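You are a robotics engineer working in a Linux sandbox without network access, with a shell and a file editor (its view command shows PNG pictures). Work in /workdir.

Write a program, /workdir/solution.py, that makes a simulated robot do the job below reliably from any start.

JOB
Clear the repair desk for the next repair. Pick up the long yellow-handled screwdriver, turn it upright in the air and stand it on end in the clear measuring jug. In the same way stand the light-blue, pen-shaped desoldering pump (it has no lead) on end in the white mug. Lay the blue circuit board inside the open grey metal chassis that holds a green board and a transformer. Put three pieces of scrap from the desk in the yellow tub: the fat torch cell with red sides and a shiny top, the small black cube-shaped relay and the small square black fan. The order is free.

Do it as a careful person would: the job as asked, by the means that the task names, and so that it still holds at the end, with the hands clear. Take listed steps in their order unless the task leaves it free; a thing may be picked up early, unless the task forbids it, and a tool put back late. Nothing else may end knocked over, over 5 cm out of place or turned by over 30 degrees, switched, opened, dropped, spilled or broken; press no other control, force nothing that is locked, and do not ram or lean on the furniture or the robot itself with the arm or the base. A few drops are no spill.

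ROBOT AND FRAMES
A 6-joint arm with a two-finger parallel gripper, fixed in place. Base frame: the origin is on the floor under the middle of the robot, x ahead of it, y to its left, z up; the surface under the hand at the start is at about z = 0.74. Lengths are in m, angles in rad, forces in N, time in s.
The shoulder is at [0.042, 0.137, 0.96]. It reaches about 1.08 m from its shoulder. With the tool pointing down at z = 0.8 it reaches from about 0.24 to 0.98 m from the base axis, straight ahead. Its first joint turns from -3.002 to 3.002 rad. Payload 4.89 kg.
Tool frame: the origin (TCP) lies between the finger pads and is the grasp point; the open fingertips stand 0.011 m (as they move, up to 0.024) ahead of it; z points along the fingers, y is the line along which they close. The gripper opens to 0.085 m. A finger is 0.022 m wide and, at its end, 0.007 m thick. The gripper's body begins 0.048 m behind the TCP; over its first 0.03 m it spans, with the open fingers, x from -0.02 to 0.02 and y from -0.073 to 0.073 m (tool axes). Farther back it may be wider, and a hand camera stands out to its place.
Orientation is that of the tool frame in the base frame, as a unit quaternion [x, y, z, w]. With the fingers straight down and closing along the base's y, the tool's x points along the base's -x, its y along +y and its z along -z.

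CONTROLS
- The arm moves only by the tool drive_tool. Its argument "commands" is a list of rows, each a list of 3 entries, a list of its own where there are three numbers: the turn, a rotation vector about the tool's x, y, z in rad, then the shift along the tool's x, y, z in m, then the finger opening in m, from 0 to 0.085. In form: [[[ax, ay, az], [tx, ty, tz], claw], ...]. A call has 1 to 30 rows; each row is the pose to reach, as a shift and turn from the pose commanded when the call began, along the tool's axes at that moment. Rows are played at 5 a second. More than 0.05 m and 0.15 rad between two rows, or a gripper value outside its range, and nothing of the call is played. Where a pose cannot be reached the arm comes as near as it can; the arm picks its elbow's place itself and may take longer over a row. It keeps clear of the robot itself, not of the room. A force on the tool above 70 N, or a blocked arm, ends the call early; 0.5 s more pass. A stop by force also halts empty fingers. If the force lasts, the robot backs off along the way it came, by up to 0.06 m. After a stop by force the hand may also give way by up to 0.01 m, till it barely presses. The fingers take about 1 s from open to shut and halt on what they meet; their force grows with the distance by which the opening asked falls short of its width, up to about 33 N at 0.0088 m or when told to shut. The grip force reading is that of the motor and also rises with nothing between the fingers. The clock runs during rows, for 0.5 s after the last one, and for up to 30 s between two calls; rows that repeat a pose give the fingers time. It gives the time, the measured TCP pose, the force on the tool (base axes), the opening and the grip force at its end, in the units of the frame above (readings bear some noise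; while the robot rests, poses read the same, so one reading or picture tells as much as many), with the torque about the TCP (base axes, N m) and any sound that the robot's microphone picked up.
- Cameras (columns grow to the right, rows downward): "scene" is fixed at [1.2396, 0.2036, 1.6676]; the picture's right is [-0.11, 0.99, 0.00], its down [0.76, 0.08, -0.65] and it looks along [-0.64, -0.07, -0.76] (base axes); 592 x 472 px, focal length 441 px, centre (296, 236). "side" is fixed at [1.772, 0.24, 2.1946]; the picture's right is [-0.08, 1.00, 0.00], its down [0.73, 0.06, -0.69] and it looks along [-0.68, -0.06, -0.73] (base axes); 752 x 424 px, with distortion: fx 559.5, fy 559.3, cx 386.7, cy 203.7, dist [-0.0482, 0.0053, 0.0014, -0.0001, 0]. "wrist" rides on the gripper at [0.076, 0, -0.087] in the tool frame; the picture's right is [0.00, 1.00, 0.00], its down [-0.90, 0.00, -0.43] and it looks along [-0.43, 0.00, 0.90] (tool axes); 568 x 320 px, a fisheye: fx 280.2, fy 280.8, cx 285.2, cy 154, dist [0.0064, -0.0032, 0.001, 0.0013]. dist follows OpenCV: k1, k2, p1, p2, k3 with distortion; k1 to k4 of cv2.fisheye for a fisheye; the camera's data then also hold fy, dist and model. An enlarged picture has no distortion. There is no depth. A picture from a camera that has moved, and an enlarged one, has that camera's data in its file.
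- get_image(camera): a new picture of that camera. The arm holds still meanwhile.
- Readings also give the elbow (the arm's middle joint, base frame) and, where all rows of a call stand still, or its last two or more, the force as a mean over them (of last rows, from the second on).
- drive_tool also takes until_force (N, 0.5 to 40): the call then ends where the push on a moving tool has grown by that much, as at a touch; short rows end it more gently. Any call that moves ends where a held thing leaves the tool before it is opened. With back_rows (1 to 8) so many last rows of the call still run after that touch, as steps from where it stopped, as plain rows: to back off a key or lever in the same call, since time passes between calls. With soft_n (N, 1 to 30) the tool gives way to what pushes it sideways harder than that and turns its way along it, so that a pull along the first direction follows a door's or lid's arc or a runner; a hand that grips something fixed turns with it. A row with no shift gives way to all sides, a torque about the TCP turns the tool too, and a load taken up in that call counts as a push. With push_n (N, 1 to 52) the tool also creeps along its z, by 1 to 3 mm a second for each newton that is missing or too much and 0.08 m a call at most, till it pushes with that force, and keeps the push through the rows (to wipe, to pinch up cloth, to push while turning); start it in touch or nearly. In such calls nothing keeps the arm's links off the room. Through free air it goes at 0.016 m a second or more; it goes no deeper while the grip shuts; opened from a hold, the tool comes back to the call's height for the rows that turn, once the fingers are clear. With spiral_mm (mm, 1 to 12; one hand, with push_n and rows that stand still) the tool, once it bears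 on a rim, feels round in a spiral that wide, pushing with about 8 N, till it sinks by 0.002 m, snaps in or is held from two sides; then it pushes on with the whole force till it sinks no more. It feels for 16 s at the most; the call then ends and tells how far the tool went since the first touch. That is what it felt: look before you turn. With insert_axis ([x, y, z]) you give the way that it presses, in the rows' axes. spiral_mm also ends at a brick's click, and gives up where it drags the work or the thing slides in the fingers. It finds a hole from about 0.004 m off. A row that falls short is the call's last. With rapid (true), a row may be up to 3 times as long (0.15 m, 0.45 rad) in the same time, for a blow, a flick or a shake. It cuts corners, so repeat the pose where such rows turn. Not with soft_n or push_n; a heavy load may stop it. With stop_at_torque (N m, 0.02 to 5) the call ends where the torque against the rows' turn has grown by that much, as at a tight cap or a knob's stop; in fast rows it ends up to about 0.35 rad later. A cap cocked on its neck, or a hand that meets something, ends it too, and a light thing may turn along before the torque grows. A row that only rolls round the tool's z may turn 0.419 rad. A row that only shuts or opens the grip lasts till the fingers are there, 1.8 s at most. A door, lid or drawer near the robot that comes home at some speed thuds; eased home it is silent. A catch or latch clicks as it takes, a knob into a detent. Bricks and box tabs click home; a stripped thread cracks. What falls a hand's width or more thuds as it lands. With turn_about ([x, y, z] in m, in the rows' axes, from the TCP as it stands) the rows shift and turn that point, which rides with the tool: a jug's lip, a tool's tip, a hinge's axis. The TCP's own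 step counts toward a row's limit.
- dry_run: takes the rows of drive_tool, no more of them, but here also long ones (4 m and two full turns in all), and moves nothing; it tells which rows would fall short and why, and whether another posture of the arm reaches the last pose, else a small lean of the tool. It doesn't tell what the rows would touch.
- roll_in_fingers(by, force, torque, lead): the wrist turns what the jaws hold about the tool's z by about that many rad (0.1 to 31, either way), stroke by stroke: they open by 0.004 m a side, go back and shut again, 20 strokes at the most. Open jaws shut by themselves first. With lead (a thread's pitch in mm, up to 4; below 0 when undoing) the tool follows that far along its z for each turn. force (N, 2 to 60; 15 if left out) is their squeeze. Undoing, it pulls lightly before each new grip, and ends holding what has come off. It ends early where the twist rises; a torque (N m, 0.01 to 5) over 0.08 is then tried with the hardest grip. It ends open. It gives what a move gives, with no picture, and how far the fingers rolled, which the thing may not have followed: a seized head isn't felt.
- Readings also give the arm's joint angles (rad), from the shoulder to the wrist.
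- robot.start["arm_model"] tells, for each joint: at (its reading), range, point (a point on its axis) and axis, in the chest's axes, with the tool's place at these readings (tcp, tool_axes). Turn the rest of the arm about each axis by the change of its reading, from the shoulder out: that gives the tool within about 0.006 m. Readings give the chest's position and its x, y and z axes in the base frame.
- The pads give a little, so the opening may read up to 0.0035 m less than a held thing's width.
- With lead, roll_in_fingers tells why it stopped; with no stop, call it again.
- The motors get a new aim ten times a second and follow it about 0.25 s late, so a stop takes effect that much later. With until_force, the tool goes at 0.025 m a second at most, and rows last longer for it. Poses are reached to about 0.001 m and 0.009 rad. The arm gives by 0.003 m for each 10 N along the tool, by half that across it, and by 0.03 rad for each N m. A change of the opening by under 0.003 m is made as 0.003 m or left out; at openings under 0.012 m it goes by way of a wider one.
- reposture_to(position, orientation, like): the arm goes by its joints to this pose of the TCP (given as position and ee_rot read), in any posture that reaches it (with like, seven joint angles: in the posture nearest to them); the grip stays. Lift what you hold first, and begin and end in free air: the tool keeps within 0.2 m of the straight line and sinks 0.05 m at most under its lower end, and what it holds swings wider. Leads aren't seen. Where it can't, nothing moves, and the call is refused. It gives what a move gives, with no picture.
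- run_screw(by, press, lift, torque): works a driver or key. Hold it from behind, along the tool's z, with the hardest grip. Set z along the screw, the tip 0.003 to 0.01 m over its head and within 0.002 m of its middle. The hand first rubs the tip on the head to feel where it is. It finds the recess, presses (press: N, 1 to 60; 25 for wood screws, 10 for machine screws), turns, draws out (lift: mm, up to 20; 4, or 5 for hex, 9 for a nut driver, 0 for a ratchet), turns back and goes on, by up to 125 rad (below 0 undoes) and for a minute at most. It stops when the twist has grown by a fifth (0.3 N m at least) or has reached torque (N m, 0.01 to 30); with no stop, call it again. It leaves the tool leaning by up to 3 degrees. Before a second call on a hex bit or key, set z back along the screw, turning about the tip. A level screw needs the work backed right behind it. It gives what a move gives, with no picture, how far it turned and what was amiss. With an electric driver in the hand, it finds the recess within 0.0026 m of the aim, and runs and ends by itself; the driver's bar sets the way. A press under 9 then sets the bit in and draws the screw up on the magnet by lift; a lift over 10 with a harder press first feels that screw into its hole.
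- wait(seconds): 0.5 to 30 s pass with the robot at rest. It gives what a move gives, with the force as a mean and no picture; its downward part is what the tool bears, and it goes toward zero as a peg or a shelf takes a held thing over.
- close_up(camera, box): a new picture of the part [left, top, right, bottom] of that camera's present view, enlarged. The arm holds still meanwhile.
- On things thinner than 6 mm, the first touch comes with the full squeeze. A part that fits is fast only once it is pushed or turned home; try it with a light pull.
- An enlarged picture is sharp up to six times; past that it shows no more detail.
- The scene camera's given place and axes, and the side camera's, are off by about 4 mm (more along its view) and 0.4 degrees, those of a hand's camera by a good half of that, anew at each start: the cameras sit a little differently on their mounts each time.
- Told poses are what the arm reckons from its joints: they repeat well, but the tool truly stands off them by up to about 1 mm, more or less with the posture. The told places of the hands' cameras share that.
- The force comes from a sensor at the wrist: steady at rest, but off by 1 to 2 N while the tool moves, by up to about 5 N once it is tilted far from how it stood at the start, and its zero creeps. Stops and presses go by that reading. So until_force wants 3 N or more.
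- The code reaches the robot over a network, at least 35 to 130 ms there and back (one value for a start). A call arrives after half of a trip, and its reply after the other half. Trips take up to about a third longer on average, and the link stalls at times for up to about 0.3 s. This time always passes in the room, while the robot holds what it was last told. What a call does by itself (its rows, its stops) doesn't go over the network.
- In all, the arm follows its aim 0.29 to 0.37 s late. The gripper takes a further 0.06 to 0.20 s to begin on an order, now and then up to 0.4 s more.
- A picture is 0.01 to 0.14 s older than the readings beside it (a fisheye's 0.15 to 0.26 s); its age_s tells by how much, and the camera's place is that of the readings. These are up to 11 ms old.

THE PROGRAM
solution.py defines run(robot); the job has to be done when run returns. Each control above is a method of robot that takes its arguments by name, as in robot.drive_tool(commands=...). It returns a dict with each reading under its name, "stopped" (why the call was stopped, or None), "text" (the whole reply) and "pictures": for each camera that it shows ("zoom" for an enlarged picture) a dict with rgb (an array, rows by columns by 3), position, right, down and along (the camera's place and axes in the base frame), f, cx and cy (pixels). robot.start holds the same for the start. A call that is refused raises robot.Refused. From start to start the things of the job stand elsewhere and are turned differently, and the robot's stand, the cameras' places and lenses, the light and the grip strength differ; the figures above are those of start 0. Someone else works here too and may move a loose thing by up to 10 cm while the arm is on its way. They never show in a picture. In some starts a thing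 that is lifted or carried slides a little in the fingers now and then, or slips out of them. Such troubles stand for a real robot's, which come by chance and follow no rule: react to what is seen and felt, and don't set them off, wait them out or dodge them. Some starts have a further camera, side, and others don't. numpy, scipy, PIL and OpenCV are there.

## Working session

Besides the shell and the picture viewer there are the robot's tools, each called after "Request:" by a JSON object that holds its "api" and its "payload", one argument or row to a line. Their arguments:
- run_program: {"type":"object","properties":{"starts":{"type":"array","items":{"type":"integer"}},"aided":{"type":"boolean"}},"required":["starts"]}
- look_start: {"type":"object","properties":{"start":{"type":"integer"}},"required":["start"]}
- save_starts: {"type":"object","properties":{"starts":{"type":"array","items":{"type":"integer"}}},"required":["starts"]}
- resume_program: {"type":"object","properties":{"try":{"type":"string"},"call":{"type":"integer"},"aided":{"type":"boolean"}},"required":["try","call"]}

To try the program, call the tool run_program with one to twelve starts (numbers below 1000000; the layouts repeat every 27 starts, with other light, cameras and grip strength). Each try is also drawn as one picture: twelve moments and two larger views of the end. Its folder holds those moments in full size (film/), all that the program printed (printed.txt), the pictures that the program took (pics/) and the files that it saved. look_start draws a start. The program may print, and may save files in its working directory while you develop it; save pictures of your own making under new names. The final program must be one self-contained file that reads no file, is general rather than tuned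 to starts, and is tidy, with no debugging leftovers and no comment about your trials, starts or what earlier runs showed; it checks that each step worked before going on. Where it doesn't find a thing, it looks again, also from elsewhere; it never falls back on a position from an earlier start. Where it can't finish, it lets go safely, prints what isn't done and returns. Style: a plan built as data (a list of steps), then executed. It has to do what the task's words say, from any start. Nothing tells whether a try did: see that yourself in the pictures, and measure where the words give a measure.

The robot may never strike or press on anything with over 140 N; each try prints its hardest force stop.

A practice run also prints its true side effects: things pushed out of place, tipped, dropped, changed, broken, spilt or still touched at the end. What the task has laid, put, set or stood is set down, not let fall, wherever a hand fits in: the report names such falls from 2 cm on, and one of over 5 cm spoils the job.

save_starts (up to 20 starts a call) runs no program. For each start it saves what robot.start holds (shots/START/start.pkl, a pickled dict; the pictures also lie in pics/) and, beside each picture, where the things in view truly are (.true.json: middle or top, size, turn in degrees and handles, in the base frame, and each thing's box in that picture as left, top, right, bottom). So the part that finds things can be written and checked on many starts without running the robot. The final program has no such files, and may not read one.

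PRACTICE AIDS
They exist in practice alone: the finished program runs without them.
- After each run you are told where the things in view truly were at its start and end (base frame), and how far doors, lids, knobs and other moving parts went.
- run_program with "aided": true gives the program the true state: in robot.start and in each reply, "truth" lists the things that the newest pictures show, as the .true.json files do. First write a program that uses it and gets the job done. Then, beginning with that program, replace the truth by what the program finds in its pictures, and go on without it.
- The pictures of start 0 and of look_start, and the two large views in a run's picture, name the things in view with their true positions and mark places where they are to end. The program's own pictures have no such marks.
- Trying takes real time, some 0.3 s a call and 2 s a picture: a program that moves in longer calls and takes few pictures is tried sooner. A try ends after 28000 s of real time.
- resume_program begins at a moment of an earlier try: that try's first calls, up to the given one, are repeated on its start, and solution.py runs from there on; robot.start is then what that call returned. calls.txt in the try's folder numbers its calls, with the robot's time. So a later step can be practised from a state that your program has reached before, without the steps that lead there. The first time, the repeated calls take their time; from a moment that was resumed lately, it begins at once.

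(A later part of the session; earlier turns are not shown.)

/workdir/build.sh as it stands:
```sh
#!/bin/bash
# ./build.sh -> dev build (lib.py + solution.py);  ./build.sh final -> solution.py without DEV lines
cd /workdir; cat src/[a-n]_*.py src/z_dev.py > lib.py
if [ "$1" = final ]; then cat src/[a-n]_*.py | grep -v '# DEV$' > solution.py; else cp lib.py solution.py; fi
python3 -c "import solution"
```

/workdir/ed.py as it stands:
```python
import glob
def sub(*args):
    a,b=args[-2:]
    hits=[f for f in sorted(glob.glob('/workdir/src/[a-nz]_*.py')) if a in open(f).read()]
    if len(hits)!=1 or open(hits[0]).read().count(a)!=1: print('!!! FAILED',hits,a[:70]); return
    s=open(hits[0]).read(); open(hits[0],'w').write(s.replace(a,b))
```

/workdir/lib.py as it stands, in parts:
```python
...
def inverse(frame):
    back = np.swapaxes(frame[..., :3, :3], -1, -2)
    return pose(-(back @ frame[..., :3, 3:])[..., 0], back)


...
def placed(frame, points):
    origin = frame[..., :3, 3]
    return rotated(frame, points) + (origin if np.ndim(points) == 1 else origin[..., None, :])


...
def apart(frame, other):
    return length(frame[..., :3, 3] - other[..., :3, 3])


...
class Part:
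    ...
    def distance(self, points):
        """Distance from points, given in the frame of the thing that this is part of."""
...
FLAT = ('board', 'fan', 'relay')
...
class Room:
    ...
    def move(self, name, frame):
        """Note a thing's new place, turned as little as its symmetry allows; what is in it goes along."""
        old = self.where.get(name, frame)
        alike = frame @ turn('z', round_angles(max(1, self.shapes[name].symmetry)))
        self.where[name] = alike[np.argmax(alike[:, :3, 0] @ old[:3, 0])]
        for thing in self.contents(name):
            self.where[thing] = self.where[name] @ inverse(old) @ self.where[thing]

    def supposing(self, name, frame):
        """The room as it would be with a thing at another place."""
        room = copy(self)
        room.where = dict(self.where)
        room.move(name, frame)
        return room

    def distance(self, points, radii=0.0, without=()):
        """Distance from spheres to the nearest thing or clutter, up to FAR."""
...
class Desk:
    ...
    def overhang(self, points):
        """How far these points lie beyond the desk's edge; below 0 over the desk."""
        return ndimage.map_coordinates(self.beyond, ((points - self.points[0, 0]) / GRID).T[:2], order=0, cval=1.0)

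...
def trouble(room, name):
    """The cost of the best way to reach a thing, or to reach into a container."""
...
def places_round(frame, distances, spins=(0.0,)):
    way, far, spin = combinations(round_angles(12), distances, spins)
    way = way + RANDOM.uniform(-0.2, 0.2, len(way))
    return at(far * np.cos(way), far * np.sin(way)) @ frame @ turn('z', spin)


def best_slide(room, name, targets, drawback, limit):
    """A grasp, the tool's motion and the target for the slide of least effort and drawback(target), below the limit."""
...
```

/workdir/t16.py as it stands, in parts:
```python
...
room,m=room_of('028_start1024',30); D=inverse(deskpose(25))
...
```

```bash
cd /workdir && cat src/j_look.py && cat t16.py && cat t8.py
```

```text
# ---------------------------------------------------------------- looking

LIKELY, SEEN = 0.2, 0.33


class Scout:
    """Keeps the picture of the room up to date, moving the hand's camera to where it sees best."""

    def __init__(self, hand, room):
        self.hand, self.room = hand, room
        self.wrist_shift = self.scene_shift = np.eye(4)
        self.wrist_gain = self.scene_gain = 1.0
        self.overview = View(hand.robot.start['pictures']['scene'], body_spheres(hand.joints, hand.spheres()))
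        balance([self.overview])

    def wrist_view(self):
        rows, columns = self.hand.robot.start['pictures']['wrist']['rgb'].shape[:2]
        view = self.hand.view('wrist', ((columns - rows) / 2, 0, (columns + rows) / 2, rows))
        view.frame, view.gain = view.frame @ self.wrist_shift, self.wrist_gain
        view.beside_robot[int(view.pixels([PALM], self.hand.measured)[0, 1]):] = 0
        return view

    def scene_views(self, points):
        """The fixed camera's view round these points, if it has one."""
        spots, size = self.overview.pixels(points), np.array(self.overview.free.shape[::-1])
        low, high = np.maximum(spots.min(0) - 25, 0), np.minimum(spots.max(0) + 25, size)
        if (high - low).min() < 40:
            return []
        view = self.hand.view('scene', (*low, *high))
        view.frame, view.gain = self.scene_shift @ view.frame, self.scene_gain
        return [view]

    def sweep(self):
        """Views of the whole desk by the hand's camera and by the fixed one."""
        desk = self.room.desk or Desk([self.overview])
        postures, wrist = survey_postures(desk), []
        for joints in postures[::1 if self.hand.joints[0] < postures[:, 0].mean() else -1]:
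            with suppress(Blocked):
                self.hand.go(joints)
                wrist.append(self.wrist_view())
        points = desk.points[desk.beyond < 0.1]
        spots = self.overview.pixels(points)
        quarter = (spots > np.median(spots, 0)) @ (1, 2)
        return wrist, [view for k in np.unique(quarter) for view in self.scene_views(points[quarter == k])]

    def survey(self):
        """Find everything: the things of the job, the tall fixtures and the clutter between them."""
        hand, room = self.hand, self.room
        hand.go(joints_for(hand.rest))
        room.where, self.wrist_shift, self.scene_shift = {}, np.eye(4), np.eye(4)
        wrist, scene = self.sweep()
        self.wrist_gain, self.scene_gain = balance(wrist), balance(scene)
        self.align_wrist(wrist)
        room.desk = Desk(wrist + scene)
        self.locate(LOOSE[:5], wrist)
        self.align_scene(scene)
        self.locate_fixtures(wrist + scene)
        self.locate([name for name in LOOSE if name not in room.where], wrist + scene)
        room.at_first, room.clutter = dict(room.where), Clutter(wrist + scene, room.desk, room.solids())
        dump('survey', self)  # DEV

    def align_wrist(self, views):
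        """Shift the hand's camera so that it sees the finger pads where they are."""
        def judge(frames, blur):
            return sum(view.agreement(PADS, view.frame @ inverse(CAMERA) @ frames, blur)[0] for view in views)

        for view in views:
            view.free = np.ones_like(view.free)
        if views:
            seen_at = climb(judge, np.eye(4), (0.004, 0.004, 0.004, 0, 0, 0), PADS.radius, 0.0003, 60)[0]
            self.wrist_shift = inverse(seen_at @ CAMERA) @ CAMERA
            note('wrist shift', self.wrist_shift[:3, 3] * 1000, judge(seen_at[None], 0.0003) / len(views))  # DEV
        for view in views:
            view.frame = view.frame @ self.wrist_shift

    def align_scene(self, views):
        """Shift the fixed camera so that it sees the things where the hand's camera found them."""
        solids, middle = self.room.solids(), pose(self.room.desk.middle)

        def judge(frames, blur):
            return sum(score(shape, views, frames @ inverse(middle) @ frame, blur) for shape, frame in solids)

        if solids and views:
            self.scene_shift = middle @ inverse(climb(judge, middle, (0.008, 0.008, 0.002, 0, 0, 0.004), 0.6, 0.002)[0])
        for view in views:
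            view.frame = self.scene_shift @ view.frame

    def locate(self, names, views):
        for name in names:
            for frame, _, _ in self.candidates(name, views)[:1]:
                self.room.where[name] = frame

    def locate_fixtures(self, views):
        """The cabinet stands along the back of the desk; the lamp's arm and the cleaner's nozzle point outward."""
        where, desk = self.room.where, self.room.desk
        for name, turns in (('lamp', 72), ('steam cleaner', 2)):
            for frame, _, _ in self.candidates(name, views)[:1]:
                frames = frame @ turn('z', round_angles(turns))
                where[name] = frames[np.argmax(frames[:, :3, 0] @ (frame[:3, 3] - desk.middle))]
        spots, yaw = desk.back()
        views = [view.without(self.room.solids()) for view in views]
        for frame, mark in search(SHAPES['cabinet'], views, spots, 0.002, [yaw])[:1]:
            note('cabinet', frame[:2, 3], mark, yaw)  # DEV
            if mark > LIKELY:
                where['cabinet'] = frame

    def matches(self, name, views, ground, finest):
        """The frame, score and shape of each match, the best first; an upset thing may lie toppled or propped up."""
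        shapes = [SHAPES[name]] + (TOPPLED.get(name, []) if name in self.room.upset else [])
        found = [(frame, mark, shape) for shape in shapes
                 for frame, mark in search(shape, views, likely_spots(shape, views, ground), finest)]
        found.sort(key=itemgetter(1), reverse=True)
        for frame, _, shape in found[:3] if name in self.room.upset and len(views) > 1 else ():
            judge, spread = partial(score, shape, views, least_sight=1.5), (0.012, 0.012, 0.015, 0.3, 0.3, 0.2)
            propped, mark = climb(judge, at(0, 0, 0.012) @ frame, spread, shape.radius, finest, 80)
            found.append((propped, mark - 0.06, shape))
        found.sort(key=itemgetter(1), reverse=True)
        return [match for k, match in enumerate(found) if all(apart(match[0], other[0]) > 0.02 for other in found[:k])]

    def candidates(self, name, views):
        """Where on the whole desk the thing may be, the likeliest match first."""
        others = [solid for solid in self.room.solids((name,)) if not (solid[0].floor and name in self.room.upset)]
        views = [view.without(others + self.hand.carried()) for view in views]
        found = self.matches(name, views, self.room.desk.ground(0.25 if name in FIXTURES else 0.04), 0.002)
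        note('cand', name, [(f[:2, 3], m) for f, m, _ in found[:3]])  # DEV
        return [match for match in found if match[1] > LIKELY]

    def look_at(self, name, earlier):
        for joints in look_postures(self.room, name, self.hand.joints, self.hand.spheres(), earlier)[:3]:
            with suppress(Blocked):
                self.hand.go(joints)
                return [self.wrist_view()]
        return []

    def unhidden(self, name, views):
        return [view.without(self.hand.carried() + self.room.in_front(name, view.eye)) for view in views]

    def look_near(self, name, radius):
        """Look for a thing round its last known place, from up to three sides; True once it is surely seen."""
        room, views = self.room, []
        for needed in SHAPES[name].sure - np.array([0, 0.07, 0.125]):
            views += self.unhidden(name, self.look_at(name, views))
            found = self.matches(name, views, self.room.desk.ground(2.0, room.where[name][:3, 3], radius), 0.0012)
            note('near', name, len(views), [(f[:2, 3], m) for f, m, _ in found[:2]])  # DEV
            if found and found[0][1] > needed:
                frame, _, room.shapes[name] = found[0]
                far = apart(frame, room.where[name]) > 0.04
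                room.move(name, pose(frame[:3, 3], room.where[name][:3, :3]) if name in VESSELS and not far else frame)
                return not far or self.look_near(name, 0.035)
        return False

    def inspect(self, name):
        """Find out exactly where a thing is, over the whole desk if need be."""
        room, last = self.room, self.room.where.get(name)
        if last is not None and self.look_near(name, 0.16):
            return
        if last is not None:
            room.move(name, last)
        found = self.candidates(name, sum(self.sweep(), []))[:3]
        for frame, _, _ in found:
            room.move(name, frame)
            if self.look_near(name, 0.07):
                return
        if found:
            room.move(name, found[0][0])
        raise Missing(f'the {name} is not to be found')

    def track(self, name, views, allowed=0.009):
        """Correct a thing's place from the views that take it in; False if it has moved more than is allowed."""
        shape, frame = self.room.shapes[name], self.room.where[name]
        views = [view for view in self.unhidden(name, views) if view.agreement(shape, frame[None], 0.002)[2] > 0.3]
        spread = np.array([1, 1, 0, 0, 0, 10 * bool(shape.symmetry)])

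        def judge(view, frames, blur):
            return score(shape, [view], frames, blur) - 3 * apart(frames, frame)

        for view in views:
            found, mark = max((climb(partial(judge, view), frame, doubt * spread, shape.radius, 0.001)
                               for doubt in (0.002, 0.004, 0.01)), key=itemgetter(1))
            note('track', name, [len(views)], (found - frame)[:2, 3] * 1000, mark)  # DEV
            if mark > SEEN and apart(found, frame) < allowed:
                if mark > SEEN + 0.07 and apart(view.frame, frame) < 0.6:
                    self.room.move(name, found)
                return True
        note('track', name, 'unseen' * (not views), [0], [0], 1)  # DEV
        return not views

    def fit_load(self, views):
        """Correct how the held thing sits in the fingers; returns how far that moved any point of it."""
        hand = self.hand
        (shape, before), tool = hand.carried()[0], hand.measured

        def judge(tools, blur):
            unlikely = 10 * apart(tools, tool) + 0.3 * length(turn_vector(inverse(tool) @ tools))
            return score(shape, views, tools @ hand.held, blur) - unlikely

        found, mark = max((climb(judge, tool, doubt * np.array([0.003, 0.0002, 0.003, 0.01, 0.06, 0.01]),
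                                 2 * shape.radius, 0.001, 60) for doubt in (1, 4)), key=itemgetter(1))
        note('load', hand.load, (inverse(tool) @ found)[:3, 3] * 1000, turn_vector(inverse(tool) @ found), mark, judge(tool[None], 0.001)[0], hand.width)  # DEV
        if mark > max(SEEN, judge(tool[None], 0.001)[0] + 0.08):
            hand.held = inverse(tool) @ found @ hand.held
        return length(placed(tool @ hand.held, shape.corners) - placed(before, shape.corners)).max()

from t8 import *
room,m=room_of('028_start1024',30); D=inverse(deskpose(25))
print({n:(D@f)[:2,3].round(3).tolist() for n,f in room.where.items() if n in ('tub','lamp','steam cleaner','fan','jug','chassis')},np.degrees(np.arctan2(*(D@room.where['tub'])[1::-1,0])))
print(trouble(room,'tub'),trouble(room,'fan'))
G=grasps(room,'tub',SHAPES['tub'].slides); print(len(G),[(round(g.cost,1),g.tool[:3,3].round(2),g.tool[:3,2].round(2)) for g in G[:4]])
sk=placed(room.where['tub'],SHAPES['tub'].skin)
print(room.distance(sk,without=('tub','clutter')+FLAT).min(),room.distance(sk,without=tuple(room.where)).min())
from tvlib import *
import lib,types
lib.note=lambda *a:None
def room_of(run,k):
    m=json.load(open('runs/'+run+'/meta.json')); s=int(run.split('start')[1])
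    room=Room(); room.where={n:np.array(f) for n,f in m[k]['where'].items()}
    def oh(p):
        P=placed(inverse(deskpose(s%27)),p); return -np.minimum(np.minimum(P[:,0]-.18,1-P[:,0]),P[:,1]+.6)
    room.desk=types.SimpleNamespace(overhang=oh)
    Z=np.load('runs/'+run+'/clutter.npz'); C=Clutter.__new__(Clutter); C.origin=Z['origin']
    C.gaps=(GRID*ndimage.distance_transform_edt(~(np.arange(46)<Z['h'][...,None]))).astype(np.float32); room.clutter=C
    return room,m
if __name__=='__main__':
    room,m=room_of('019_start75',34)
    F=room.where['fan']; sh=SHAPES['fan']
    print({n:f[:2,3].round(3) for n,f in room.where.items()})
    for wo in ((),('clutter',),('clutter','jug'),('clutter','steam cleaner')):
        print(wo,room.distance(placed(F,sh.skin),without=('fan',*wo)).min())
    print(len(grasps(room,'fan',sh.grips,F)),[ (round(g.cost,1),g.tool[:3,2].round(2)) for g in grasps(room,'fan',sh.slides,F)[:5]])
    for n in ('jug','steam cleaner','lamp','tub'):
        j=room.where.pop(n)
        print(n,[round(g.cost,1) for g in grasps(room,'fan',sh.grips,F)[:3]],[ (round(g.cost,1),g.tool[:3,2].round(2)) for g in grasps(room,'fan',sh.slides,F)[:3]])
        room.where[n]=j
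```

```bash
cd /workdir && cat src/h_find.py && cat src/i_zhand.py
```

```text
# ---------------------------------------------------------------- finding things

def score(shape, views, frames, blur, least_sight=0.3):
    """The match of the shape at each of some frames that lie close together, over all views; 1 would be perfect."""
    total, sights = np.zeros(len(frames)), 0.0
    for view in views:
        if view.free[view.cells(view.pixels(shape.edges[0], frames[:4]))].any():
            edges, colours, in_sight = view.agreement(shape, frames, blur)
            total += in_sight * (0.55 * edges + 0.45 * colours if shape.parts[0].colour else 1.25 * edges)
            sights += in_sight
    return total / (np.maximum(sights, least_sight) + 0.08 * len(views))


def climb(judge, frame, spread, radius, finest, count=40):
    """Move the frame to where judge(frames, blur) is highest; spread gives the doubt along and about its own axes."""
    spread, centre, lever = np.array(spread, float), np.zeros(6), np.r_[1, 1, 1, [0.5 * radius] * 3]

    def moved(steps):
        return frame @ pose(steps[..., :3]) @ twisted(steps[..., 3:])

    size = (spread * lever).max()
    while size > 0.3 * finest:
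        steps = RANDOM.normal(size=(count // 2, 6)) * np.minimum(spread, size / lever)
        steps = centre + np.concatenate([steps, -steps])
        marks = judge(moved(steps), max(finest, min(0.6 * size, 0.2 * radius)))
        centre = np.average(steps[np.argsort(marks)[-4:]], 0, (1, 2, 4, 8))
        size *= 0.72
    return moved(centre), judge(moved(centre)[None], finest)[0]


def fit(shape, views, frame, doubt, finest):
    """The best frame on the desk near this one, however it is turned, and its score."""
    judge = partial(score, shape, views, least_sight=0.9)
    found = climb(judge, frame, (doubt, doubt, 0, 0, 0, 0.25 * bool(shape.symmetry)), shape.radius, finest)
    if not shape.symmetry:
        return found
    turned = found[0] @ turn('z', round_angles(72)[4:72 // shape.symmetry - 3])
    other = turned[judge(turned, 0.003).argmax()]
    return max(found, climb(judge, other, (0.006, 0.006, 0, 0, 0, 0.1), shape.radius, finest), key=itemgetter(1))


def likely_spots(shape, views, ground):
    """The best places, in a grid of desk points (NaN where barred), for the middle of the shape's main body."""
    body, inside = shape.parts[0], ~np.isnan(ground[..., 0])
    foot, top = (ring[:, 2].mean() for ring in body.outline())
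    points, levels = ground[inside], at(0, 0, np.arange(0.7 * top + 0.3 * foot, foot - 0.001, -0.08))
    votes, sights = np.zeros((2, len(levels), len(points)))
    for view in views:
        cells = view.cells(view.pixels(points, levels))
        if body.colour:
            votes += view.colours[(*cells, COLOURS.index(body.colour))] / 255 * view.free[cells]
            sights += view.free[cells]
            continue
        near = np.flatnonzero(view.free[cells][0])
        for some in np.array_split(near, 1 + len(near) // 2000) if len(near) else ():
            edges, _, in_sight = view.agreement(shape.rim, pose(points[some]), 0.004)
            votes[:, some] += edges * in_sight
            sights[:, some] += in_sight
    marks = np.zeros(inside.shape)
    marks[inside] = np.min(votes / (sights + 0.2 + 0.08 * len(views)), 0)
    if body.colour:
        size = 0.6 * body.top.min() / GRID
        marks = ndimage.gaussian_filter(marks, size) - 0.7 * ndimage.gaussian_filter(marks, 3 * size)
    peaks = inside & (marks > 0.01 + 0.15 * marks.max()) & (marks == ndimage.maximum_filter(marks, 5))
    count = 100 if shape.radius < 0.06 else 12
    return [np.nanmean(ground, (0, 1)), *ground[peaks][np.argsort(-marks[peaks])[:count]]]


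def search(shape, views, spots, finest, yaws=None):
    """The frames near these spots where the shape matches best, with their scores, the best first."""
    body = np.concatenate(shape.parts[0].outline())
    steps = np.linspace(-0.45, 0.45, 7) if shape.parts[0].colour else [0]
    x, y, yaw = combinations(steps, steps, yaws or round_angles(24)[:24 // (shape.symmetry or 24)])
    offsets = turn('z', yaw) @ pose(np.c_[x, y, 0 * x] * np.ptp(body, axis=0) - body.mean(0) * (1, 1, 0))
    guesses = []
    for spot in spots:
        marks = score(shape, views, pose(spot) @ offsets, 0.002 + 0.04 * shape.radius, 0.9)
        guesses += [(pose(spot) @ offsets[k], marks[k]) for k in np.argsort(-marks)[:1 + int(shape.radius / 0.07)]]
    guesses = sorted(guesses, key=itemgetter(1), reverse=True)[:8]
    found = [fit(shape, views, frame, 0.003 + 0.08 * shape.radius, finest)
             for frame, mark in guesses if mark > 0.6 * guesses[0][1]]
    return sorted(found, key=itemgetter(1), reverse=True)


class Desk:
    """The part of the desk top that lies within the arm's reach, told from the floor by its colour."""

    def __init__(self, views):
        x, y = np.meshgrid(*[np.arange(-1.3, 1.4, GRID)] * 2, indexing='ij')
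        self.points, votes = np.stack([x, y, 0 * x + DESK], -1), np.zeros(x.shape)
        for view in views:
            cells = view.cells(view.pixels(self.points))
            red, _, blue = np.moveaxis(cv2.blur(view.rgb, (5, 5))[cells], -1, 0)
            bright = blue > 0.4 * np.percentile(view.rgb[..., 2], 93)
            votes += view.beside_robot[cells] * np.where(blue > 0.92 * red, bright, -0.5)
        near = (length(self.points[..., :2] - SHOULDER[:2]) < 1.1) & (STAND[0].distance(self.points) > 0.08)
        plain = ndimage.binary_opening(near & (votes > 0), np.ones((7, 7)))
        patches = ndimage.label(ndimage.binary_dilation(plain, iterations=8))[0] * plain
        largest = np.argwhere(patches == 1 + np.bincount(patches.ravel(), minlength=2)[1:].argmax())
        if not len(largest):
            raise Setback('the desk is not to be seen')
        outline = cv2.convexHull(largest[:, ::-1].astype(np.int32))
        hull = cv2.fillConvexPoly(np.zeros(x.shape, np.uint8), outline, 1)
        self.beyond = GRID * (ndimage.distance_transform_edt(hull == 0) - ndimage.distance_transform_edt(hull))
        self.middle = self.points[self.beyond < 0].mean(0)
        self.corners = self.points[tuple(cv2.approxPolyDP(outline, 5, True)[:, 0, ::-1].T)]

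    def back(self):
        """Spots all over the far part of the desk, and the turn that sets a thing's y toward its front edge."""
        normals = np.cross(np.roll(self.corners, 1, 0) - self.corners, UP)
        normals *= np.sign(normals[0] @ (self.middle - self.corners[0]))
        facing_robot = np.maximum((normals * (self.corners + 0.15 * self.middle)).sum(1), 0)
        inward = unit(facing_robot @ normals)
        spots = self.ground(0.25)[::20, ::20].reshape(-1, 3)
        return spots[spots @ inward > (self.corners @ inward).min() + 0.5], np.arctan2(inward[0], -inward[1])

    def overhang(self, points):
        """How far these points lie beyond the desk's edge; below 0 over the desk."""
        return ndimage.map_coordinates(self.beyond, ((points - self.points[0, 0]) / GRID).T[:2], order=0, cval=1.0)

    def ground(self, margin, centre=SHOULDER, radius=2.0):
        """The grid points within a margin of the desk and a radius of the centre; NaN between them."""
        inside = (self.beyond < margin) & (length(self.points[..., :2] - centre[:2]) < radius)
        return np.where(inside[..., None], self.points, np.nan)[ndimage.find_objects(inside.astype(int))[0]]


class Clutter:
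    """The low things that have no shape of their own here: the space through which no view shows bare desk."""

    def __init__(self, views, desk, solids):
        ground = desk.ground(0.05)
        inside = ~np.isnan(ground[..., 0])
        self.origin = np.nanmin(ground, (0, 1))
        points = ground[inside][:, None] + np.outer(np.arange(20) * GRID, UP)
        votes = sum(self.evidence(view, desk, solids)[view.cells(view.pixels(points))] for view in views)
        filled = np.zeros(inside.shape + (46,), bool)
        filled[inside, :20] = np.cumprod(votes > 0, 1)
        filled = ndimage.binary_opening(filled, np.ones((2, 2, 1)))
        self.gaps = (GRID * ndimage.distance_transform_edt(~filled)).astype(np.float32)

    @staticmethod
    def evidence(view, desk, solids):
        """For each pixel: 1 where it shows an unknown thing on the desk, below 0 where bare desk, else 0."""
        smooth = cv2.GaussianBlur(np.log(view.rgb + 20), (0, 0), 1.3)
        steep = length(cv2.morphologyEx(smooth, cv2.MORPH_GRADIENT, np.ones((5, 5)))) > 0.12
        tinted = view.colours[..., 1:COLOURS.index('slate')].max(-1) > 128
        patches = ndimage.label(~steep & ~tinted & (view.rgb[..., 2] > 50))[0]
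        bare = (patches > 0) & (np.bincount(patches.ravel())[patches] > 4000)
        bare = cv2.erode(cv2.dilate(bare.astype(np.uint8), np.ones((15, 15))), np.ones((7, 7)))
        spots = view.pixels(desk.points[desk.beyond < -0.02]).astype(np.int32)
        spots, on_top = spots[(spots != -1).any(1)], np.zeros_like(bare)
        if len(spots):
            cv2.fillConvexPoly(on_top, cv2.convexHull(spots), 1)
        unknown = cv2.dilate(view.cover(solids), np.ones((17, 17))) == 0
        return (on_top & view.beside_robot) * np.where(bare, -3, unknown.astype(int))

    def distance(self, points):
        return ndimage.map_coordinates(self.gaps, ((points - self.origin) / GRID).T, order=1, cval=0.2)



# ---------------------------------------------------------------- driving the robot

class Hand:
    """The robot's controls, in terms of poses in the base frame; load names what it holds, and held tells how."""

    def __init__(self, robot, room):
        self.robot, self.room, self.reading = robot, room, robot.start
        self.aim, self.order, self.load, self.held = self.measured, OPEN, None, None
        x, y, _ = self.aim[:3, 3] - SHOULDER
        clear_of_mast = pose(SHOULDER) @ turn('z', np.clip(np.arctan2(y, x), -1.3, 1.6))
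        self.rest = pose(placed(clear_of_mast, (0.45, 0, HIGH - SHOULDER[2])), self.aim[:3, :3])

    @property
    def measured(self):
        return pose(self.reading['position'], Rotation.from_quat(self.reading['ee_rot']).as_matrix())

    @property
    def joints(self):
        return np.delete(self.reading['joint angles'], 2)

    @property
    def width(self):
        return float(np.clip(self.reading['grip_width'], 0, OPEN))

    def spheres(self):
        fingers = hand_spheres(self.width)
        return with_load(fingers, self.room.shapes[self.load], self.held) if self.load else fingers

    def carried(self):
        return [(self.room.shapes[self.load], self.measured @ self.held)] if self.load else []

    def call(self, control, **arguments):
        try:
            return getattr(self.robot, control)(**arguments)
        except self.robot.Refused as refusal:
            raise Setback(f'the robot refused: {refusal}') from refusal

    def view(self, camera, box):
        reply = self.call('close_up', camera=camera, box=[int(value) for value in box])
        shot_taken(camera, self, reply)  # DEV
        return View(reply['pictures']['zoom'], body_spheres(self.joints, hand_spheres(self.width)))

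    def drive(self, poses, **options):
        """Play the poses as rows; returns why the robot stopped early, or None."""
        for batch in np.array_split(np.asarray(poses), -(-len(poses) // 30)):
            change = inverse(self.aim) @ batch
            rows = [[vector.tolist(), shift.tolist(), self.order]
                    for vector, shift in zip(turn_vector(change), change[:, :3, 3])]
            self.reading = self.call('drive_tool', commands=rows, **options)
            self.aim, why = batch[-1], self.reading['stopped']
            if why or length(self.aim[:3, 3] - self.measured[:3, 3]) > 0.012:
                self.aim, why = self.measured, why or 'the arm fell short'
                note('stop', self.reading['t'], why[:70], self.reading['contact_force'], self.aim[:3, 3], self.width)  # DEV
                if 'left the tool' in why:
                    self.reading = self.call('wait', seconds=1.0)
            if self.load and self.width < 0.008:
                self.lose_load()
            if why:
                return why
        return None

    def go(self, joints):
        """Go to a posture by a way that keeps clear of the room, slowing down at each bend."""
        route = not np.isnan(joints[0]) and find_route(self.room, self.joints, joints, self.spheres(), bool(self.load))
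        if not route:
            raise Blocked('the arm has no clear way')
        poses = [self.aim]
        for start, end in zip(route, route[1:]):
            postures = np.linspace(start, end, 200)
            line, gaps = tool_pose(postures), self.room.clearance(postures[::4], self.spheres()).repeat(4)[1:]
            change = inverse(line[:-1]) @ line[1:]
            rows = np.cumsum(np.maximum(length(change[:, :3, 3]) / 0.04, length(turn_vector(change)) / 0.12) + 1e-6)
            pace = np.clip(np.minimum(np.sqrt(0.5 * np.minimum(rows, rows[-1] - rows)), gaps / 0.03), 0.2, 1)
            clock = np.cumsum(np.diff(rows, prepend=0) / pace)
            shares = np.interp(np.linspace(0, clock[-1], int(clock[-1]) + 2)[1:], clock, np.linspace(0, 1, 200)[1:])
            poses += list(tool_pose(start + shares[:, None] * (end - start)))
        carry_log(self, poses)  # DEV
        why = self.drive(poses[1:] + poses[-1:])
        if why:
            reached = np.abs(np.array(poses) - self.aim).sum((1, 2)).argmin()
            self.glide(poses[max(0, reached - 2)])
            raise Blocked(why)

    def glide(self, target, step=0.015, **options):
        """Go to the target in a straight line; past a fixture, slowly and ready to stop at a touch."""
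        change, way = inverse(self.aim) @ target, joints_for(between(self.aim, target, 8))
        if self.room.clearance(way, self.spheres(), ('clutter', *LOOSE), True).min() < 0.015:
            options.setdefault('until_force', 12.0)
        steps = 1 + int(max(length(change[:3, 3]), length(turn_vector(change)) / 5) / step)
        return self.drive([*between(self.aim, target, steps), target], **options)

    def feel_towards(self, target):
        """Go slowly to the target, or till something is touched; returns how far short of it the hand ended."""
        return length(target[:3, 3] - self.aim[:3, 3]) if self.glide(target, 0.005, until_force=4.0) else 0.0

    def grip(self, width):
        self.order = float(np.clip(width, 0, OPEN))
        self.drive([self.aim] * 2)

    def take(self, name):
        self.load, self.held = name, inverse(self.measured) @ self.room.where.pop(name)
        self.room.inside.pop(name, None)

    def let_go(self, play):
        self.room.where[self.load], self.load = self.measured @ self.held, None
        self.grip(self.width + 2 * play)

    def lose_load(self):
        name, frame, self.load = self.load, self.measured @ self.held, None
        self.room.where[name] = on_desk(*frame[:2, 3], np.arctan2(frame[1, 0], frame[0, 0]))
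        self.room.upset.add(name)
        raise Setback(f'the {name} slipped out of the fingers')
```

```bash
cd /workdir && cat src/d_shapes.py && OMP_NUM_THREADS=1 python t16.py
```

```text
@dataclass
class Grip:
    """A way to hold a thing: the point between the pads, the width there and the hand's turns about the thing's z."""
    spot: tuple
    width: float
    yaws: tuple = (0.0,)
    lowest: float = 0.004
    pitch: float = 0.0
    cost: float = 0.0


class Shape:
    """A thing as a set of parts, the first of them its main body, with grips to carry it by and to slide it by.

    sure is the score from which one view of it is enough; a container has the height of its floor.
    """

    def __init__(self, *parts, symmetry=1, clear=False, sure=0.54, floor=0.0, grips=(), slides=()):
        self.parts, self.symmetry, self.clear, self.sure, self.floor = parts, symmetry, clear, sure, floor
        self.grips, self.slides = grips, slides
        self.corners = np.concatenate([np.concatenate(part.outline()) for part in parts])
        self.middle = (self.corners.min(0) + self.corners.max(0)) / 2
        self.half = np.ptp(self.corners, axis=0) / 2
        self.radius = length(self.half)
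        edges, faces, drawn = [], [(np.zeros(3), np.zeros(3), 0)], [part for part in parts if part.weight]
        for part in drawn:
            own_edges, own_faces = part.samples()
            beside = np.array([point + 0.001 * second for point, _, _, second, _, _ in own_edges])
            gaps = np.min([other.distance(beside) for other in drawn], 0)
            edges += [edge for edge, gap in zip(own_edges, gaps) if gap > 0.0007 and part.lid != 'print']
            faces += own_faces
        self.edges, self.faces = ([np.array(column) for column in zip(*rows)] for rows in (edges, faces))

    @cached_property
    def rim(self):
        """The top edge of the main body alone."""
        rim = Shape(self.parts[0])
        rim.edges = [column[rim.edges[3][:, 2] > 0.99] for column in rim.edges]
        return rim

    @cached_property
    def skin(self):
        """Points, about 8 mm apart, along all edges."""
        rings = [part.outline() for part in self.parts]
        points = np.concatenate([np.linspace(a, b, 30).reshape(-1, 3) for foot, top in rings
                                 for a, b in ((foot, np.roll(foot, 1, 0)), (top, np.roll(top, 1, 0)), (foot, top))])
        return points[np.unique(np.round(points / 0.008), axis=0, return_index=True)[1]]


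def lying(height):
    """The frame of a round part that lies along x."""
    return at(0, 0, height) @ turn('y', np.pi / 2)


def fan_housing(frame):
    posts = [frame @ at(x, y) for x in (-0.026, 0.026) for y in (-0.026, 0.026)]
    return [Part(0.029, (0, 0.02), 'black', rounding=1, frame=frame),
            *[Part(0.004, (0, 0.02), 'black', frame=post) for post in posts]]


def pressed(height):
    """The grip that only presses on a thing's top."""
    return (Grip((0, 0, height + 0.003), 0.0, ANY_YAW, lowest=height - 0.003),)


def by_rim(radius, height):
    """Grips on the wall of a round vessel, away from its handle."""
    return [Grip((radius * np.cos(way), radius * np.sin(way), height - 0.008), 0.004, (way + np.pi / 2,), height - 0.02)
            for way in np.radians((-120, -60, 60, 120))]


ACROSS, ANY_YAW = (np.pi / 2,), round_angles(24)[:12]
SHAPES = {
    'lamp': Shape(
        Part(0.066, (0.245, 0.277), 'yellow', top=0.0625, rounding=1),
        Part(0.0625, (0.277, 0.303), 'yellow', top=0.051, rounding=1),
        Part(0.051, (0.303, 0.329), 'yellow', top=0.035, rounding=1),
        Part(0.035, (0.329, 0.394), 'yellow', top=0.027, rounding=1),
        Part(0.06, (0.245, 0.33), rounding=1, weight=0),
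        Part(0.012, (0.394, 0.43), rounding=1, weight=0),
        Part((0.035, 0.03), (0.03, 0.36), top=(0.09, 0.13), frame=lying(0.365), weight=0), symmetry=0),
    'steam cleaner': Shape(
        Part((0.097, 0.067), (0, 0.25), 'slate', top=(0.083, 0.057), rounding=1),
        Part((0.083, 0.057), (0.25, 0.322), 'slate', top=(0.05, 0.035), rounding=1),
        Part((0.028, 0.07), (0.04, 0.2), weight=0),
        Part((0.035, 0.018), (0.06, 0.3), frame=at(0.11, 0), weight=0), symmetry=2),
    'cabinet': Shape(
        Part((0.15, 0.0665), (0, 0.304), 'wood'),
        Part((0.327, 0.0665), (0, 0.304), 'wood', frame=at(0.477, 0), weight=0.25),
        *[Part(half, (0, 0.001), lid=colour, frame=at(x, 0.0665, z) @ turn('x', -np.pi / 2), weight=weight)
          for half, colour, x, z, weight in (((0.09, 0.065), 'yellow', -0.047, 0.218, 2),
                                             ((0.075, 0.017), 'white', -0.05, 0.102, 1))],
        Part((0.45, 0.085), (0.14, 0.34), frame=at(0.327, 0), weight=0)),
    'tub': Shape(
        Part((0.062, 0.047), (0, 0.08), 'yellow', top=(0.065, 0.05), rounding=0.2, wall=0.003),
        symmetry=2, floor=0.004,
        slides=[Grip((side * x, side * y, 0.072), 0.003, (yaw,), lowest=0.06)
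                for x, y, yaw in ((0.0635, 0, np.pi / 2), (0, 0.0485, 0)) for side in (-1, 1)]),
    'chassis': Shape(
        Part((0.065, 0.06), (0.008, 0.01), 'green', frame=at(-0.05, -0.018)),
        Part((0.0015, 0.1), (0, 0.047), 'slate', frame=at(-0.1285, 0)),
        Part((0.0015, 0.1), (0, 0.047), 'slate', frame=at(0.1285, 0)),
        Part((0.127, 0.003), (0, 0.047), 'slate', frame=at(0, 0.096)),
        Part((0.035, 0.0145), (0.004, 0.064), 'slate', frame=at(0.074, 0.032)),
        Part((0.024, 0.031), (0.012, 0.052), frame=at(0.073, 0.031), weight=0),
        Part((0.049, 0.02), (0, 0.008), frame=at(0.074, 0.032), weight=0),
        Part((0.055, 0.04), (0.01, 0.024), frame=at(-0.051, -0.017), weight=0),
        *[Part(0.0045, (0, 0.04), 'slate', frame=at(x, -0.094)) for x in (-0.11, -0.06, 0.018, 0.097)], floor=0.003),
    'mug': Shape(
        Part(0.038, (0, 0.095), top=0.039, rounding=1, wall=0.004),
        Part(0.035, (0.094, 0.095), rounding=1, wall=0.0001, weight=0.5),
        Part((0.004, 0.007), (0.034, 0.066), frame=at(0.071, 0)),
        Part((0.015, 0.007), (0.072, 0.08), frame=at(0.054, 0), weight=3),
        Part((0.02, 0.008), (0.018, 0.083), frame=at(0.057, 0), weight=0),
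        sure=0.45, floor=0.007, slides=by_rim(0.037, 0.095)),
    'jug': Shape(
        Part(0.047, (0, 0.145), top=0.059, rounding=1, wall=0.003),
        Part(0.045, (0.001, 0.004), rounding=1, wall=0.0001),
        Part((0.006, 0.011), (0.026, 0.135), frame=at(0.094, 0)),
        Part((0.02, 0.011), (0.125, 0.138), frame=at(0.077, 0)),
        Part((0.002, 0.004), (0.11, 0.145), top=(0.008, 0.02), frame=at(-0.063, 0), weight=0),
        clear=True, sure=0.45, floor=0.004, slides=by_rim(0.057, 0.145)),
    'board': Shape(
        Part((0.0405, 0.034), (0, 0.002), 'blue'),
        Part((0.007, 0.009), (0.002, 0.015), 'slate', frame=at(0.027, 0.014)),
        Part((0.0025, 0.0085), (0.002, 0.012), lid='white', frame=at(-0.0285, -0.001), weight=2),
        Part((0.0345, 0.029), (0.002, 0.015), weight=0),
        grips=(Grip((0, 0, 0.009), 0.058), Grip((0, 0, 0.009), 0.069, ACROSS, cost=0.3)), slides=pressed(0.015)),
    'fan': Shape(
        *fan_housing(pose()), Part(0.009, (0.018, 0.0205), lid='white', rounding=1, weight=3), symmetry=4,
        grips=(Grip((0, 0, 0.012), 0.059, (0.0, np.pi / 2), lowest=0.0035),
               Grip((0, 0, 0.014), 0.059, (0.0, np.pi / 2), lowest=0.009, cost=1.2)), slides=pressed(0.02)),
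    'relay': Shape(
        Part((0.0145, 0.011), (0, 0.024), 'black', lid='slate'),
        Part((0.009, 0.0055), (0.023, 0.024), lid='print', weight=3),
        Part((0.022, 0.002), (0.002, 0.004), weight=0), symmetry=2, sure=0.57,
        grips=(Grip((0, 0, 0.015), 0.022, lowest=0.007), Grip((0, 0, 0.015), 0.029, ACROSS, lowest=0.008, cost=0.1)),
        slides=(Grip((0, 0, 0.015), 0.03, ANY_YAW, lowest=0.007),)),
    'cell': Shape(
        Part(0.0165, (0, 0.0585), 'red', lid='white', rounding=1),
        Part(0.0045, (0.0585, 0.0615), rounding=1), symmetry=0,
        grips=(Grip((0, 0, 0.047), 0.033, round_angles(16)[:8], lowest=0.033),)),
    'screwdriver': Shape(
        Part(0.0113, (-0.101, -0.01), 'yellow', rounding=1, frame=lying(0.0105)),
        Part(0.003, (-0.01, 0.101), rounding=1, frame=lying(0.0105)),
        grips=[Grip((x - 0.079, 0, 0.0105), 0.023, lowest=0.003, pitch=0.8, cost=20 * x) for x in (0, 0.02)],
        slides=(Grip((-0.025, 0, 0.0105), 0.023, lowest=0.003), Grip((0.03, 0, 0.0105), 0.006, lowest=0.002)),
        sure=0.62),
    'pump': Shape(
        Part(0.0095, (-0.06, 0.06), 'cyan', rounding=1, frame=lying(0.0095)),
        Part(0.005, (-0.09, -0.06), 'black', rounding=1, frame=lying(0.0095)),
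        Part(0.003, (0.06, 0.09), 'white', rounding=1, frame=lying(0.0095)),
        grips=[Grip((x - 0.04, 0, 0.0095), 0.019, lowest=0.003, pitch=0.8, cost=20 * x) for x in (0, 0.02)],
        slides=[Grip((x, 0, 0.0095), 0.019, lowest=0.003) for x in (0.0, 0.045)], sure=0.6),
}
FIXTURES = ('lamp', 'steam cleaner', 'cabinet')
VESSELS = ('jug', 'mug')
FLAT = ('board', 'fan', 'relay')
LOOSE = ('tub', 'chassis', 'mug', 'screwdriver', 'pump', 'jug', 'board', 'cell', 'fan', 'relay')
TOPPLED = {
    'cell': [Shape(Part(0.0165, (-0.03, 0.03), 'red', lid='white', rounding=1, frame=lying(0.0165)), symmetry=2,
                   grips=(Grip((0, 0, 0.0165), 0.033, lowest=0.009),))],
    'relay': [Shape(Part((0.0145, 0.0115), (0, 0.023), 'black', lid='slate'), symmetry=2,
                    grips=SHAPES['relay'].grips[:1])],
    'fan': [Shape(*fan_housing(pose()), symmetry=4, grips=SHAPES['fan'].grips, slides=pressed(0.02)),
            Shape(*fan_housing(lying(0.03) @ at(0, 0, -0.01)), symmetry=2,
                  grips=(Grip((0, 0, 0.05), 0.02, ACROSS, lowest=0.033),
                         Grip((0, 0, 0.04), 0.059, lowest=0.022, cost=0.5)))],
    'board': [Shape(Part((0.0405, 0.034), (0.013, 0.015), 'blue'), Part((0.0345, 0.029), (0, 0.013), weight=0),
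                    symmetry=2, grips=(Grip((0, 0, 0.013), 0.068),))],
}
PADS = Shape(*[Part((0.011, 0.0185), span, rounding=0.23, frame=at(0, 0, fingertip(OPEN) - 0.0185) @ turn('x', side))
               for side in (-np.pi / 2, np.pi / 2) for span in ((0.0425, 0.0441), (0.0441, 0.0492))])


{'tub': [0.688, -0.324], 'chassis': [0.324, -0.097], 'lamp': [0.65, -0.283], 'steam cleaner': [0.859, -0.307], 'jug': [0.669, 0.071], 'fan': [0.755, -0.109]} 93.3658939507639
4.41 0.1379331165559561
117 [(np.float64(0.3), array([-0.06,  0.01,  0.09]), array([-0.  , -0.59, -0.81])), (np.float64(0.4), array([-0.06,  0.01,  0.09]), array([-0.  , -0.68, -0.73])), (np.float64(0.5), array([-0.06,  0.01,  0.09]), array([-0.  , -0.59, -0.81])), (np.float64(0.6), array([-0.06,  0.01,  0.09]), array([-0.  , -0.59, -0.81]))]
0.049649709257234 0.0
```

```bash
cd /workdir && cat > /tmp/e1.py <<'EOF'
from ed import sub
sub("""        if room.distance(swept, without=moving + FLAT).min() < 0.006 or room.desk.overhang(swept[-1]).max() > 0:
            continue
""","""        if room.distance(swept, 0.006, (*moving, *FLAT, 'clutter')).min() < 0 or max(room.desk.overhang(swept[-1])) > 0:
            continue
        new_ground = swept[np.any(np.abs(placed(inverse(frame), swept) - shape.middle) > shape.half + 0.002, -1)]
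""")
sub("""                  + 0.015 * (room.distance(swept, without=moving) < 0.008).sum())
""","""                  + 0.015 * (room.distance(new_ground, without=moving) < 0.008).sum()
                  + 2.5 * (room.clutter.distance(new_ground) < 0.006).any())
""")
sub("""        options = [(step.into, taking - 0.7)] * bool(placing > 2) + [(step.thing, effort - 0.7)] * bool(effort > 2)
""","""        options = [(step.into, taking - 0.7)] * bool(placing > 2)
        options += [(step.thing, effort - 0.7)] * bool(effort > 2 and taking > 0.3)
""")
EOF
python /tmp/e1.py 2>&1 || PYTHONPATH=. python /tmp/e1.py; ./build.sh; cat tp.py; cat tm.py; cat >> t16.py <<'EOF'
def drawback(frame): return sum(trouble(room.supposing('tub',frame),n) for n in ('fan','tub'))
for _ in range(2):
    w=best_slide(room,'tub',places_round(room.where['tub'],(0.06,0.09,0.12,0.15)),drawback,3.85)
    print(w and ((D@w[2])[:2,3].round(3),drawback(w[2])))
home=np.array(m[12]['where'].get('tub',m[20]['where']['tub'])); print('home',(D@home)[:2,3])
room.move('tub',w[2])
w=best_slide(room,'tub',[home,*places_round(home,(0.01,0.02,0.03))],lambda f:50*apart(f,home),np.inf)
print(w and ((D@w[2])[:2,3].round(3)))
EOF
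OMP_NUM_THREADS=1 python t16.py
```

```text
from tvlib import *
import lib,types
lib.note=lambda *a:None
for s in (range(int(sys.argv[1][3]),27,2) if sys.argv[1][:3]=='all' else map(int,sys.argv[1].split(','))):
    room=Room(); room.where=tframes([list(common.truth(k).values()) for k in range(s%27,40,27)],s); home=dict(room.where)
    def oh(p):
        P=placed(inverse(deskpose(s)),p); return -np.minimum(np.minimum(P[:,0]-.18,1-P[:,0]),P[:,1]+.6)
    room.desk=types.SimpleNamespace(overhang=oh)
    st=common.start(s); J=joints_for(at(*st['position'][:2],1.2)@turn('y',np.pi))
    W=Worker.__new__(Worker); W.room=room; W.tried=[]; W.hand=types.SimpleNamespace(joints=J)
    out=[]
    def go(j,h,ld=False):
        t=time.time(); r=find_route(room,W.hand.joints,j,h,ld)
        if r is None: return ' NOROUTE'
        P=tool_pose(np.concatenate([joint_line(a,b) for a,b in zip(r,r[1:])]))[:,:3,3]
        W.hand.joints=j; return (' R%d h%d p%.0f %.1fs'%(len(r),100*(P[:,2].max()-DESK),room.peril(P[:len(P)*3//4]).max(),time.time()-t) if ld and '-r' in sys.argv else '')
    def slide(n,T,f,lim):
        way=best_slide(room,n,T,f,lim)
        if not way: return ''
        x=go(joints_for(room.where[n]@way[0].tool@at(0,0,-BACK_OFF)),hand_spheres(way[0].opening))+' SLIDE(%s %.1f t%.2f %dmm)'%(n,way[0].cost,way[0].tool[2,2],1000*apart(way[2],home[n])); room.move(n,way[2]); return x
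    for step in PLAN:
        if isinstance(step,PushBack):
            h=home['tub']
            if apart(room.where['tub'],h)>NEAR_HOME: out.append('BACK'+slide('tub',[h,*places_round(h,(.01,.02,.03))],lambda f:50*apart(f,h),np.inf))
            continue
        if step.thing not in room.where or step.into not in room.where: continue
        t=time.time(); L=look_postures(room,step.thing,W.hand.joints,hand_spheres(.06),[]); x=go(L[0],hand_spheres(.06)) if len(L) else ' NOLOOK'
        for n,sp in ((step.into,(0.,)),(step.thing,(0,-.4,.4))):
            if n==step.thing: g=W.choose_grasp(step); c=g.cost if g else np.inf
            else: c=trouble(room,n)
            y=slide(n,places_round(room.where[n],(.045,.09) if n==step.thing else (.06,.09,.12),sp),lambda f:trouble(room.supposing(n,f),n),c-.7) if c>2 else ''
            x+=y
            if y and n==step.thing: g=W.choose_grasp(step)
        if g is None: out.append('**'+step.thing+' no grasp'); del room.where[step.thing]; continue
        T=room.where[step.thing]@g.tool; x+=go(joints_for(T@at(0,0,-BACK_OFF)),hand_spheres(g.opening))
        sh=SHAPES[step.thing]; gap=room.clearance(joints_for(T@at(0,0,-np.linspace(0,BACK_OFF,5))),hand_spheres(g.opening),(step.thing,),True).min()
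        del room.where[step.thing]; p=step.placing(room,inverse(g.tool),g.width,joints_for(T))
        if p is None: out.append('**'+step.thing+' no place'); continue
        x+=go(joints_for(room.where[step.into]@p.over@g.tool),with_load(hand_spheres(g.width),sh,inverse(g.tool)),True)
        out.append('%s %.1f t%.0f'%(step.thing[:2],g.cost,np.degrees(np.arccos(-T[2,2]*.99999)))+(' GAP%.0f'%(gap*1e3) if gap<.010 else '')+' %.1f'%p.cost+(' f%.0f'%(1e3*(placed(p.down,sh.middle)[2]-.004-sh.middle[2]-p.further)) if p.leant is None else '')+(' @%d,%d t%d'%(*(1e3*p.down[:2,3]),np.degrees(np.arccos(p.down[2,2]))))*(step.thing=='board')+x+(' %.0fs'%(time.time()-t))*(time.time()-t>12))
        room.where[step.thing]=room.where[step.into]@(p.leant if p.leant is not None else at(*p.down[:2,3],.004 if p.down[2,3]<.02 or step.thing=='fan' else .024)@turn('z',np.arctan2(p.down[1,0],p.down[0,0]))); room.inside[step.thing]=step.into
    print(s,'T%.1f'%trouble(room.supposing('tub',home['tub']),'tub'),'; '.join(out),flush=True)
# offline mover test: tm.py part nparts things N
from t8 import *
def layout(s):
    room=Room(); room.where=tframes([list(common.truth(k).values()) for k in range(s%27,40,27)],s)
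    def oh(p):
        P=placed(inverse(deskpose(s)),p); return -np.minimum(np.minimum(P[:,0]-.18,1-P[:,0]),P[:,1]+.6)
    room.desk=types.SimpleNamespace(overhang=oh)
    for r in sorted(glob.glob('runs/0[12]*'))[::-1]:
        if int(r.split('start')[1])%27==s and r[5:8] not in ('016','017','014','013','010','011'):
            R,_=room_of(r[5:],16); room.clutter=R.clutter
            for n in LOOSE:
                if n not in room.where and n in R.where: room.where[n]=R.where[n]
            break
    room.at_first=dict(room.where)
    return room
def moved(room,n,rng):
    for _ in range(100):
        a,d=rng.uniform(0,7),rng.uniform(.05,.095); F=at(d*np.cos(a),d*np.sin(a))@room.at_first[n]@turn('z',rng.normal(0,.12))
        P=placed(F,SHAPES[n].skin)
        if room.distance(P,without=(n,)).min()>.007 and room.desk.overhang(P).max()<-.005 and length((F[:3,3]-SHOULDER)[:2])<max(.98,length((room.at_first[n][:3,3]-SHOULDER)[:2])): return F
if __name__=='__main__':
  for s in range(int(sys.argv[1]),27,int(sys.argv[2])):
    room=layout(s); out=[]
    for n in sys.argv[3].split(','):
        if n not in room.where: continue
        rng=np.random.default_rng(s); o=''
        for i in range(int(sys.argv[4])):
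            F=moved(room,n,rng)
            if F is None: break
            room.where=dict(room.at_first); room.where[n]=F; c=trouble(room,n); x=''
            for mv in (n,*[b for b,f in room.where.items() if SHAPES[b].floor and apart(f,F)<.3]):
                cc=c-3*(mv!=n)
                if cc>2:
                    ch=((0.06, 0.09, 0.12),) if SHAPES[mv].floor else ((0.045, 0.09), (0.0, -0.4, 0.4))
                    t=time.time(); way=best_slide(room,mv,places_round(room.where[mv],*ch),lambda f:trouble(room.supposing(mv,f),n),cc-.7)
                    if time.time()-t>25: x+='T%d'%(time.time()-t)
                    if way: room.move(mv,way[2]); c=trouble(room,n); x+='s' if mv==n else '[%s]'%mv
            o+=x+('X' if c>9 else str(int(c)) if c>2.5 else '' if x else '.')
        room.where=dict(room.at_first)
        if set(o)-{'.'}: out.append(n[:2]+' '+o)
    print(s,'c' if room.clutter else '-',' | '.join(out),flush=True)
{'tub': [0.688, -0.324], 'chassis': [0.324, -0.097], 'lamp': [0.65, -0.283], 'steam cleaner': [0.859, -0.307], 'jug': [0.669, 0.071], 'fan': [0.755, -0.109]} 93.3658939507639
4.41 0.1379331165559561
117 [(np.float64(0.3), array([-0.06,  0.01,  0.09]), array([-0.  , -0.59, -0.81])), (np.float64(0.4), array([-0.06,  0.01,  0.09]), array([-0.  , -0.68, -0.73])), (np.float64(0.5), array([-0.06,  0.01,  0.09]), array([-0.  , -0.59, -0.81])), (np.float64(0.6), array([-0.06,  0.01,  0.09]), array([-0.  , -0.59, -0.81]))]
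0.049649709257234 0.0
(array([ 0.733, -0.364]), np.float64(3.1697324976717685))
None
home [ 0.70730999 -0.25106227]Traceback (most recent call last):
  File "/workdir/t16.py", line 13, in <module>
    room.move('tub',w[2])
                    ~^^^
TypeError: 'NoneType' object is not subscriptable
```

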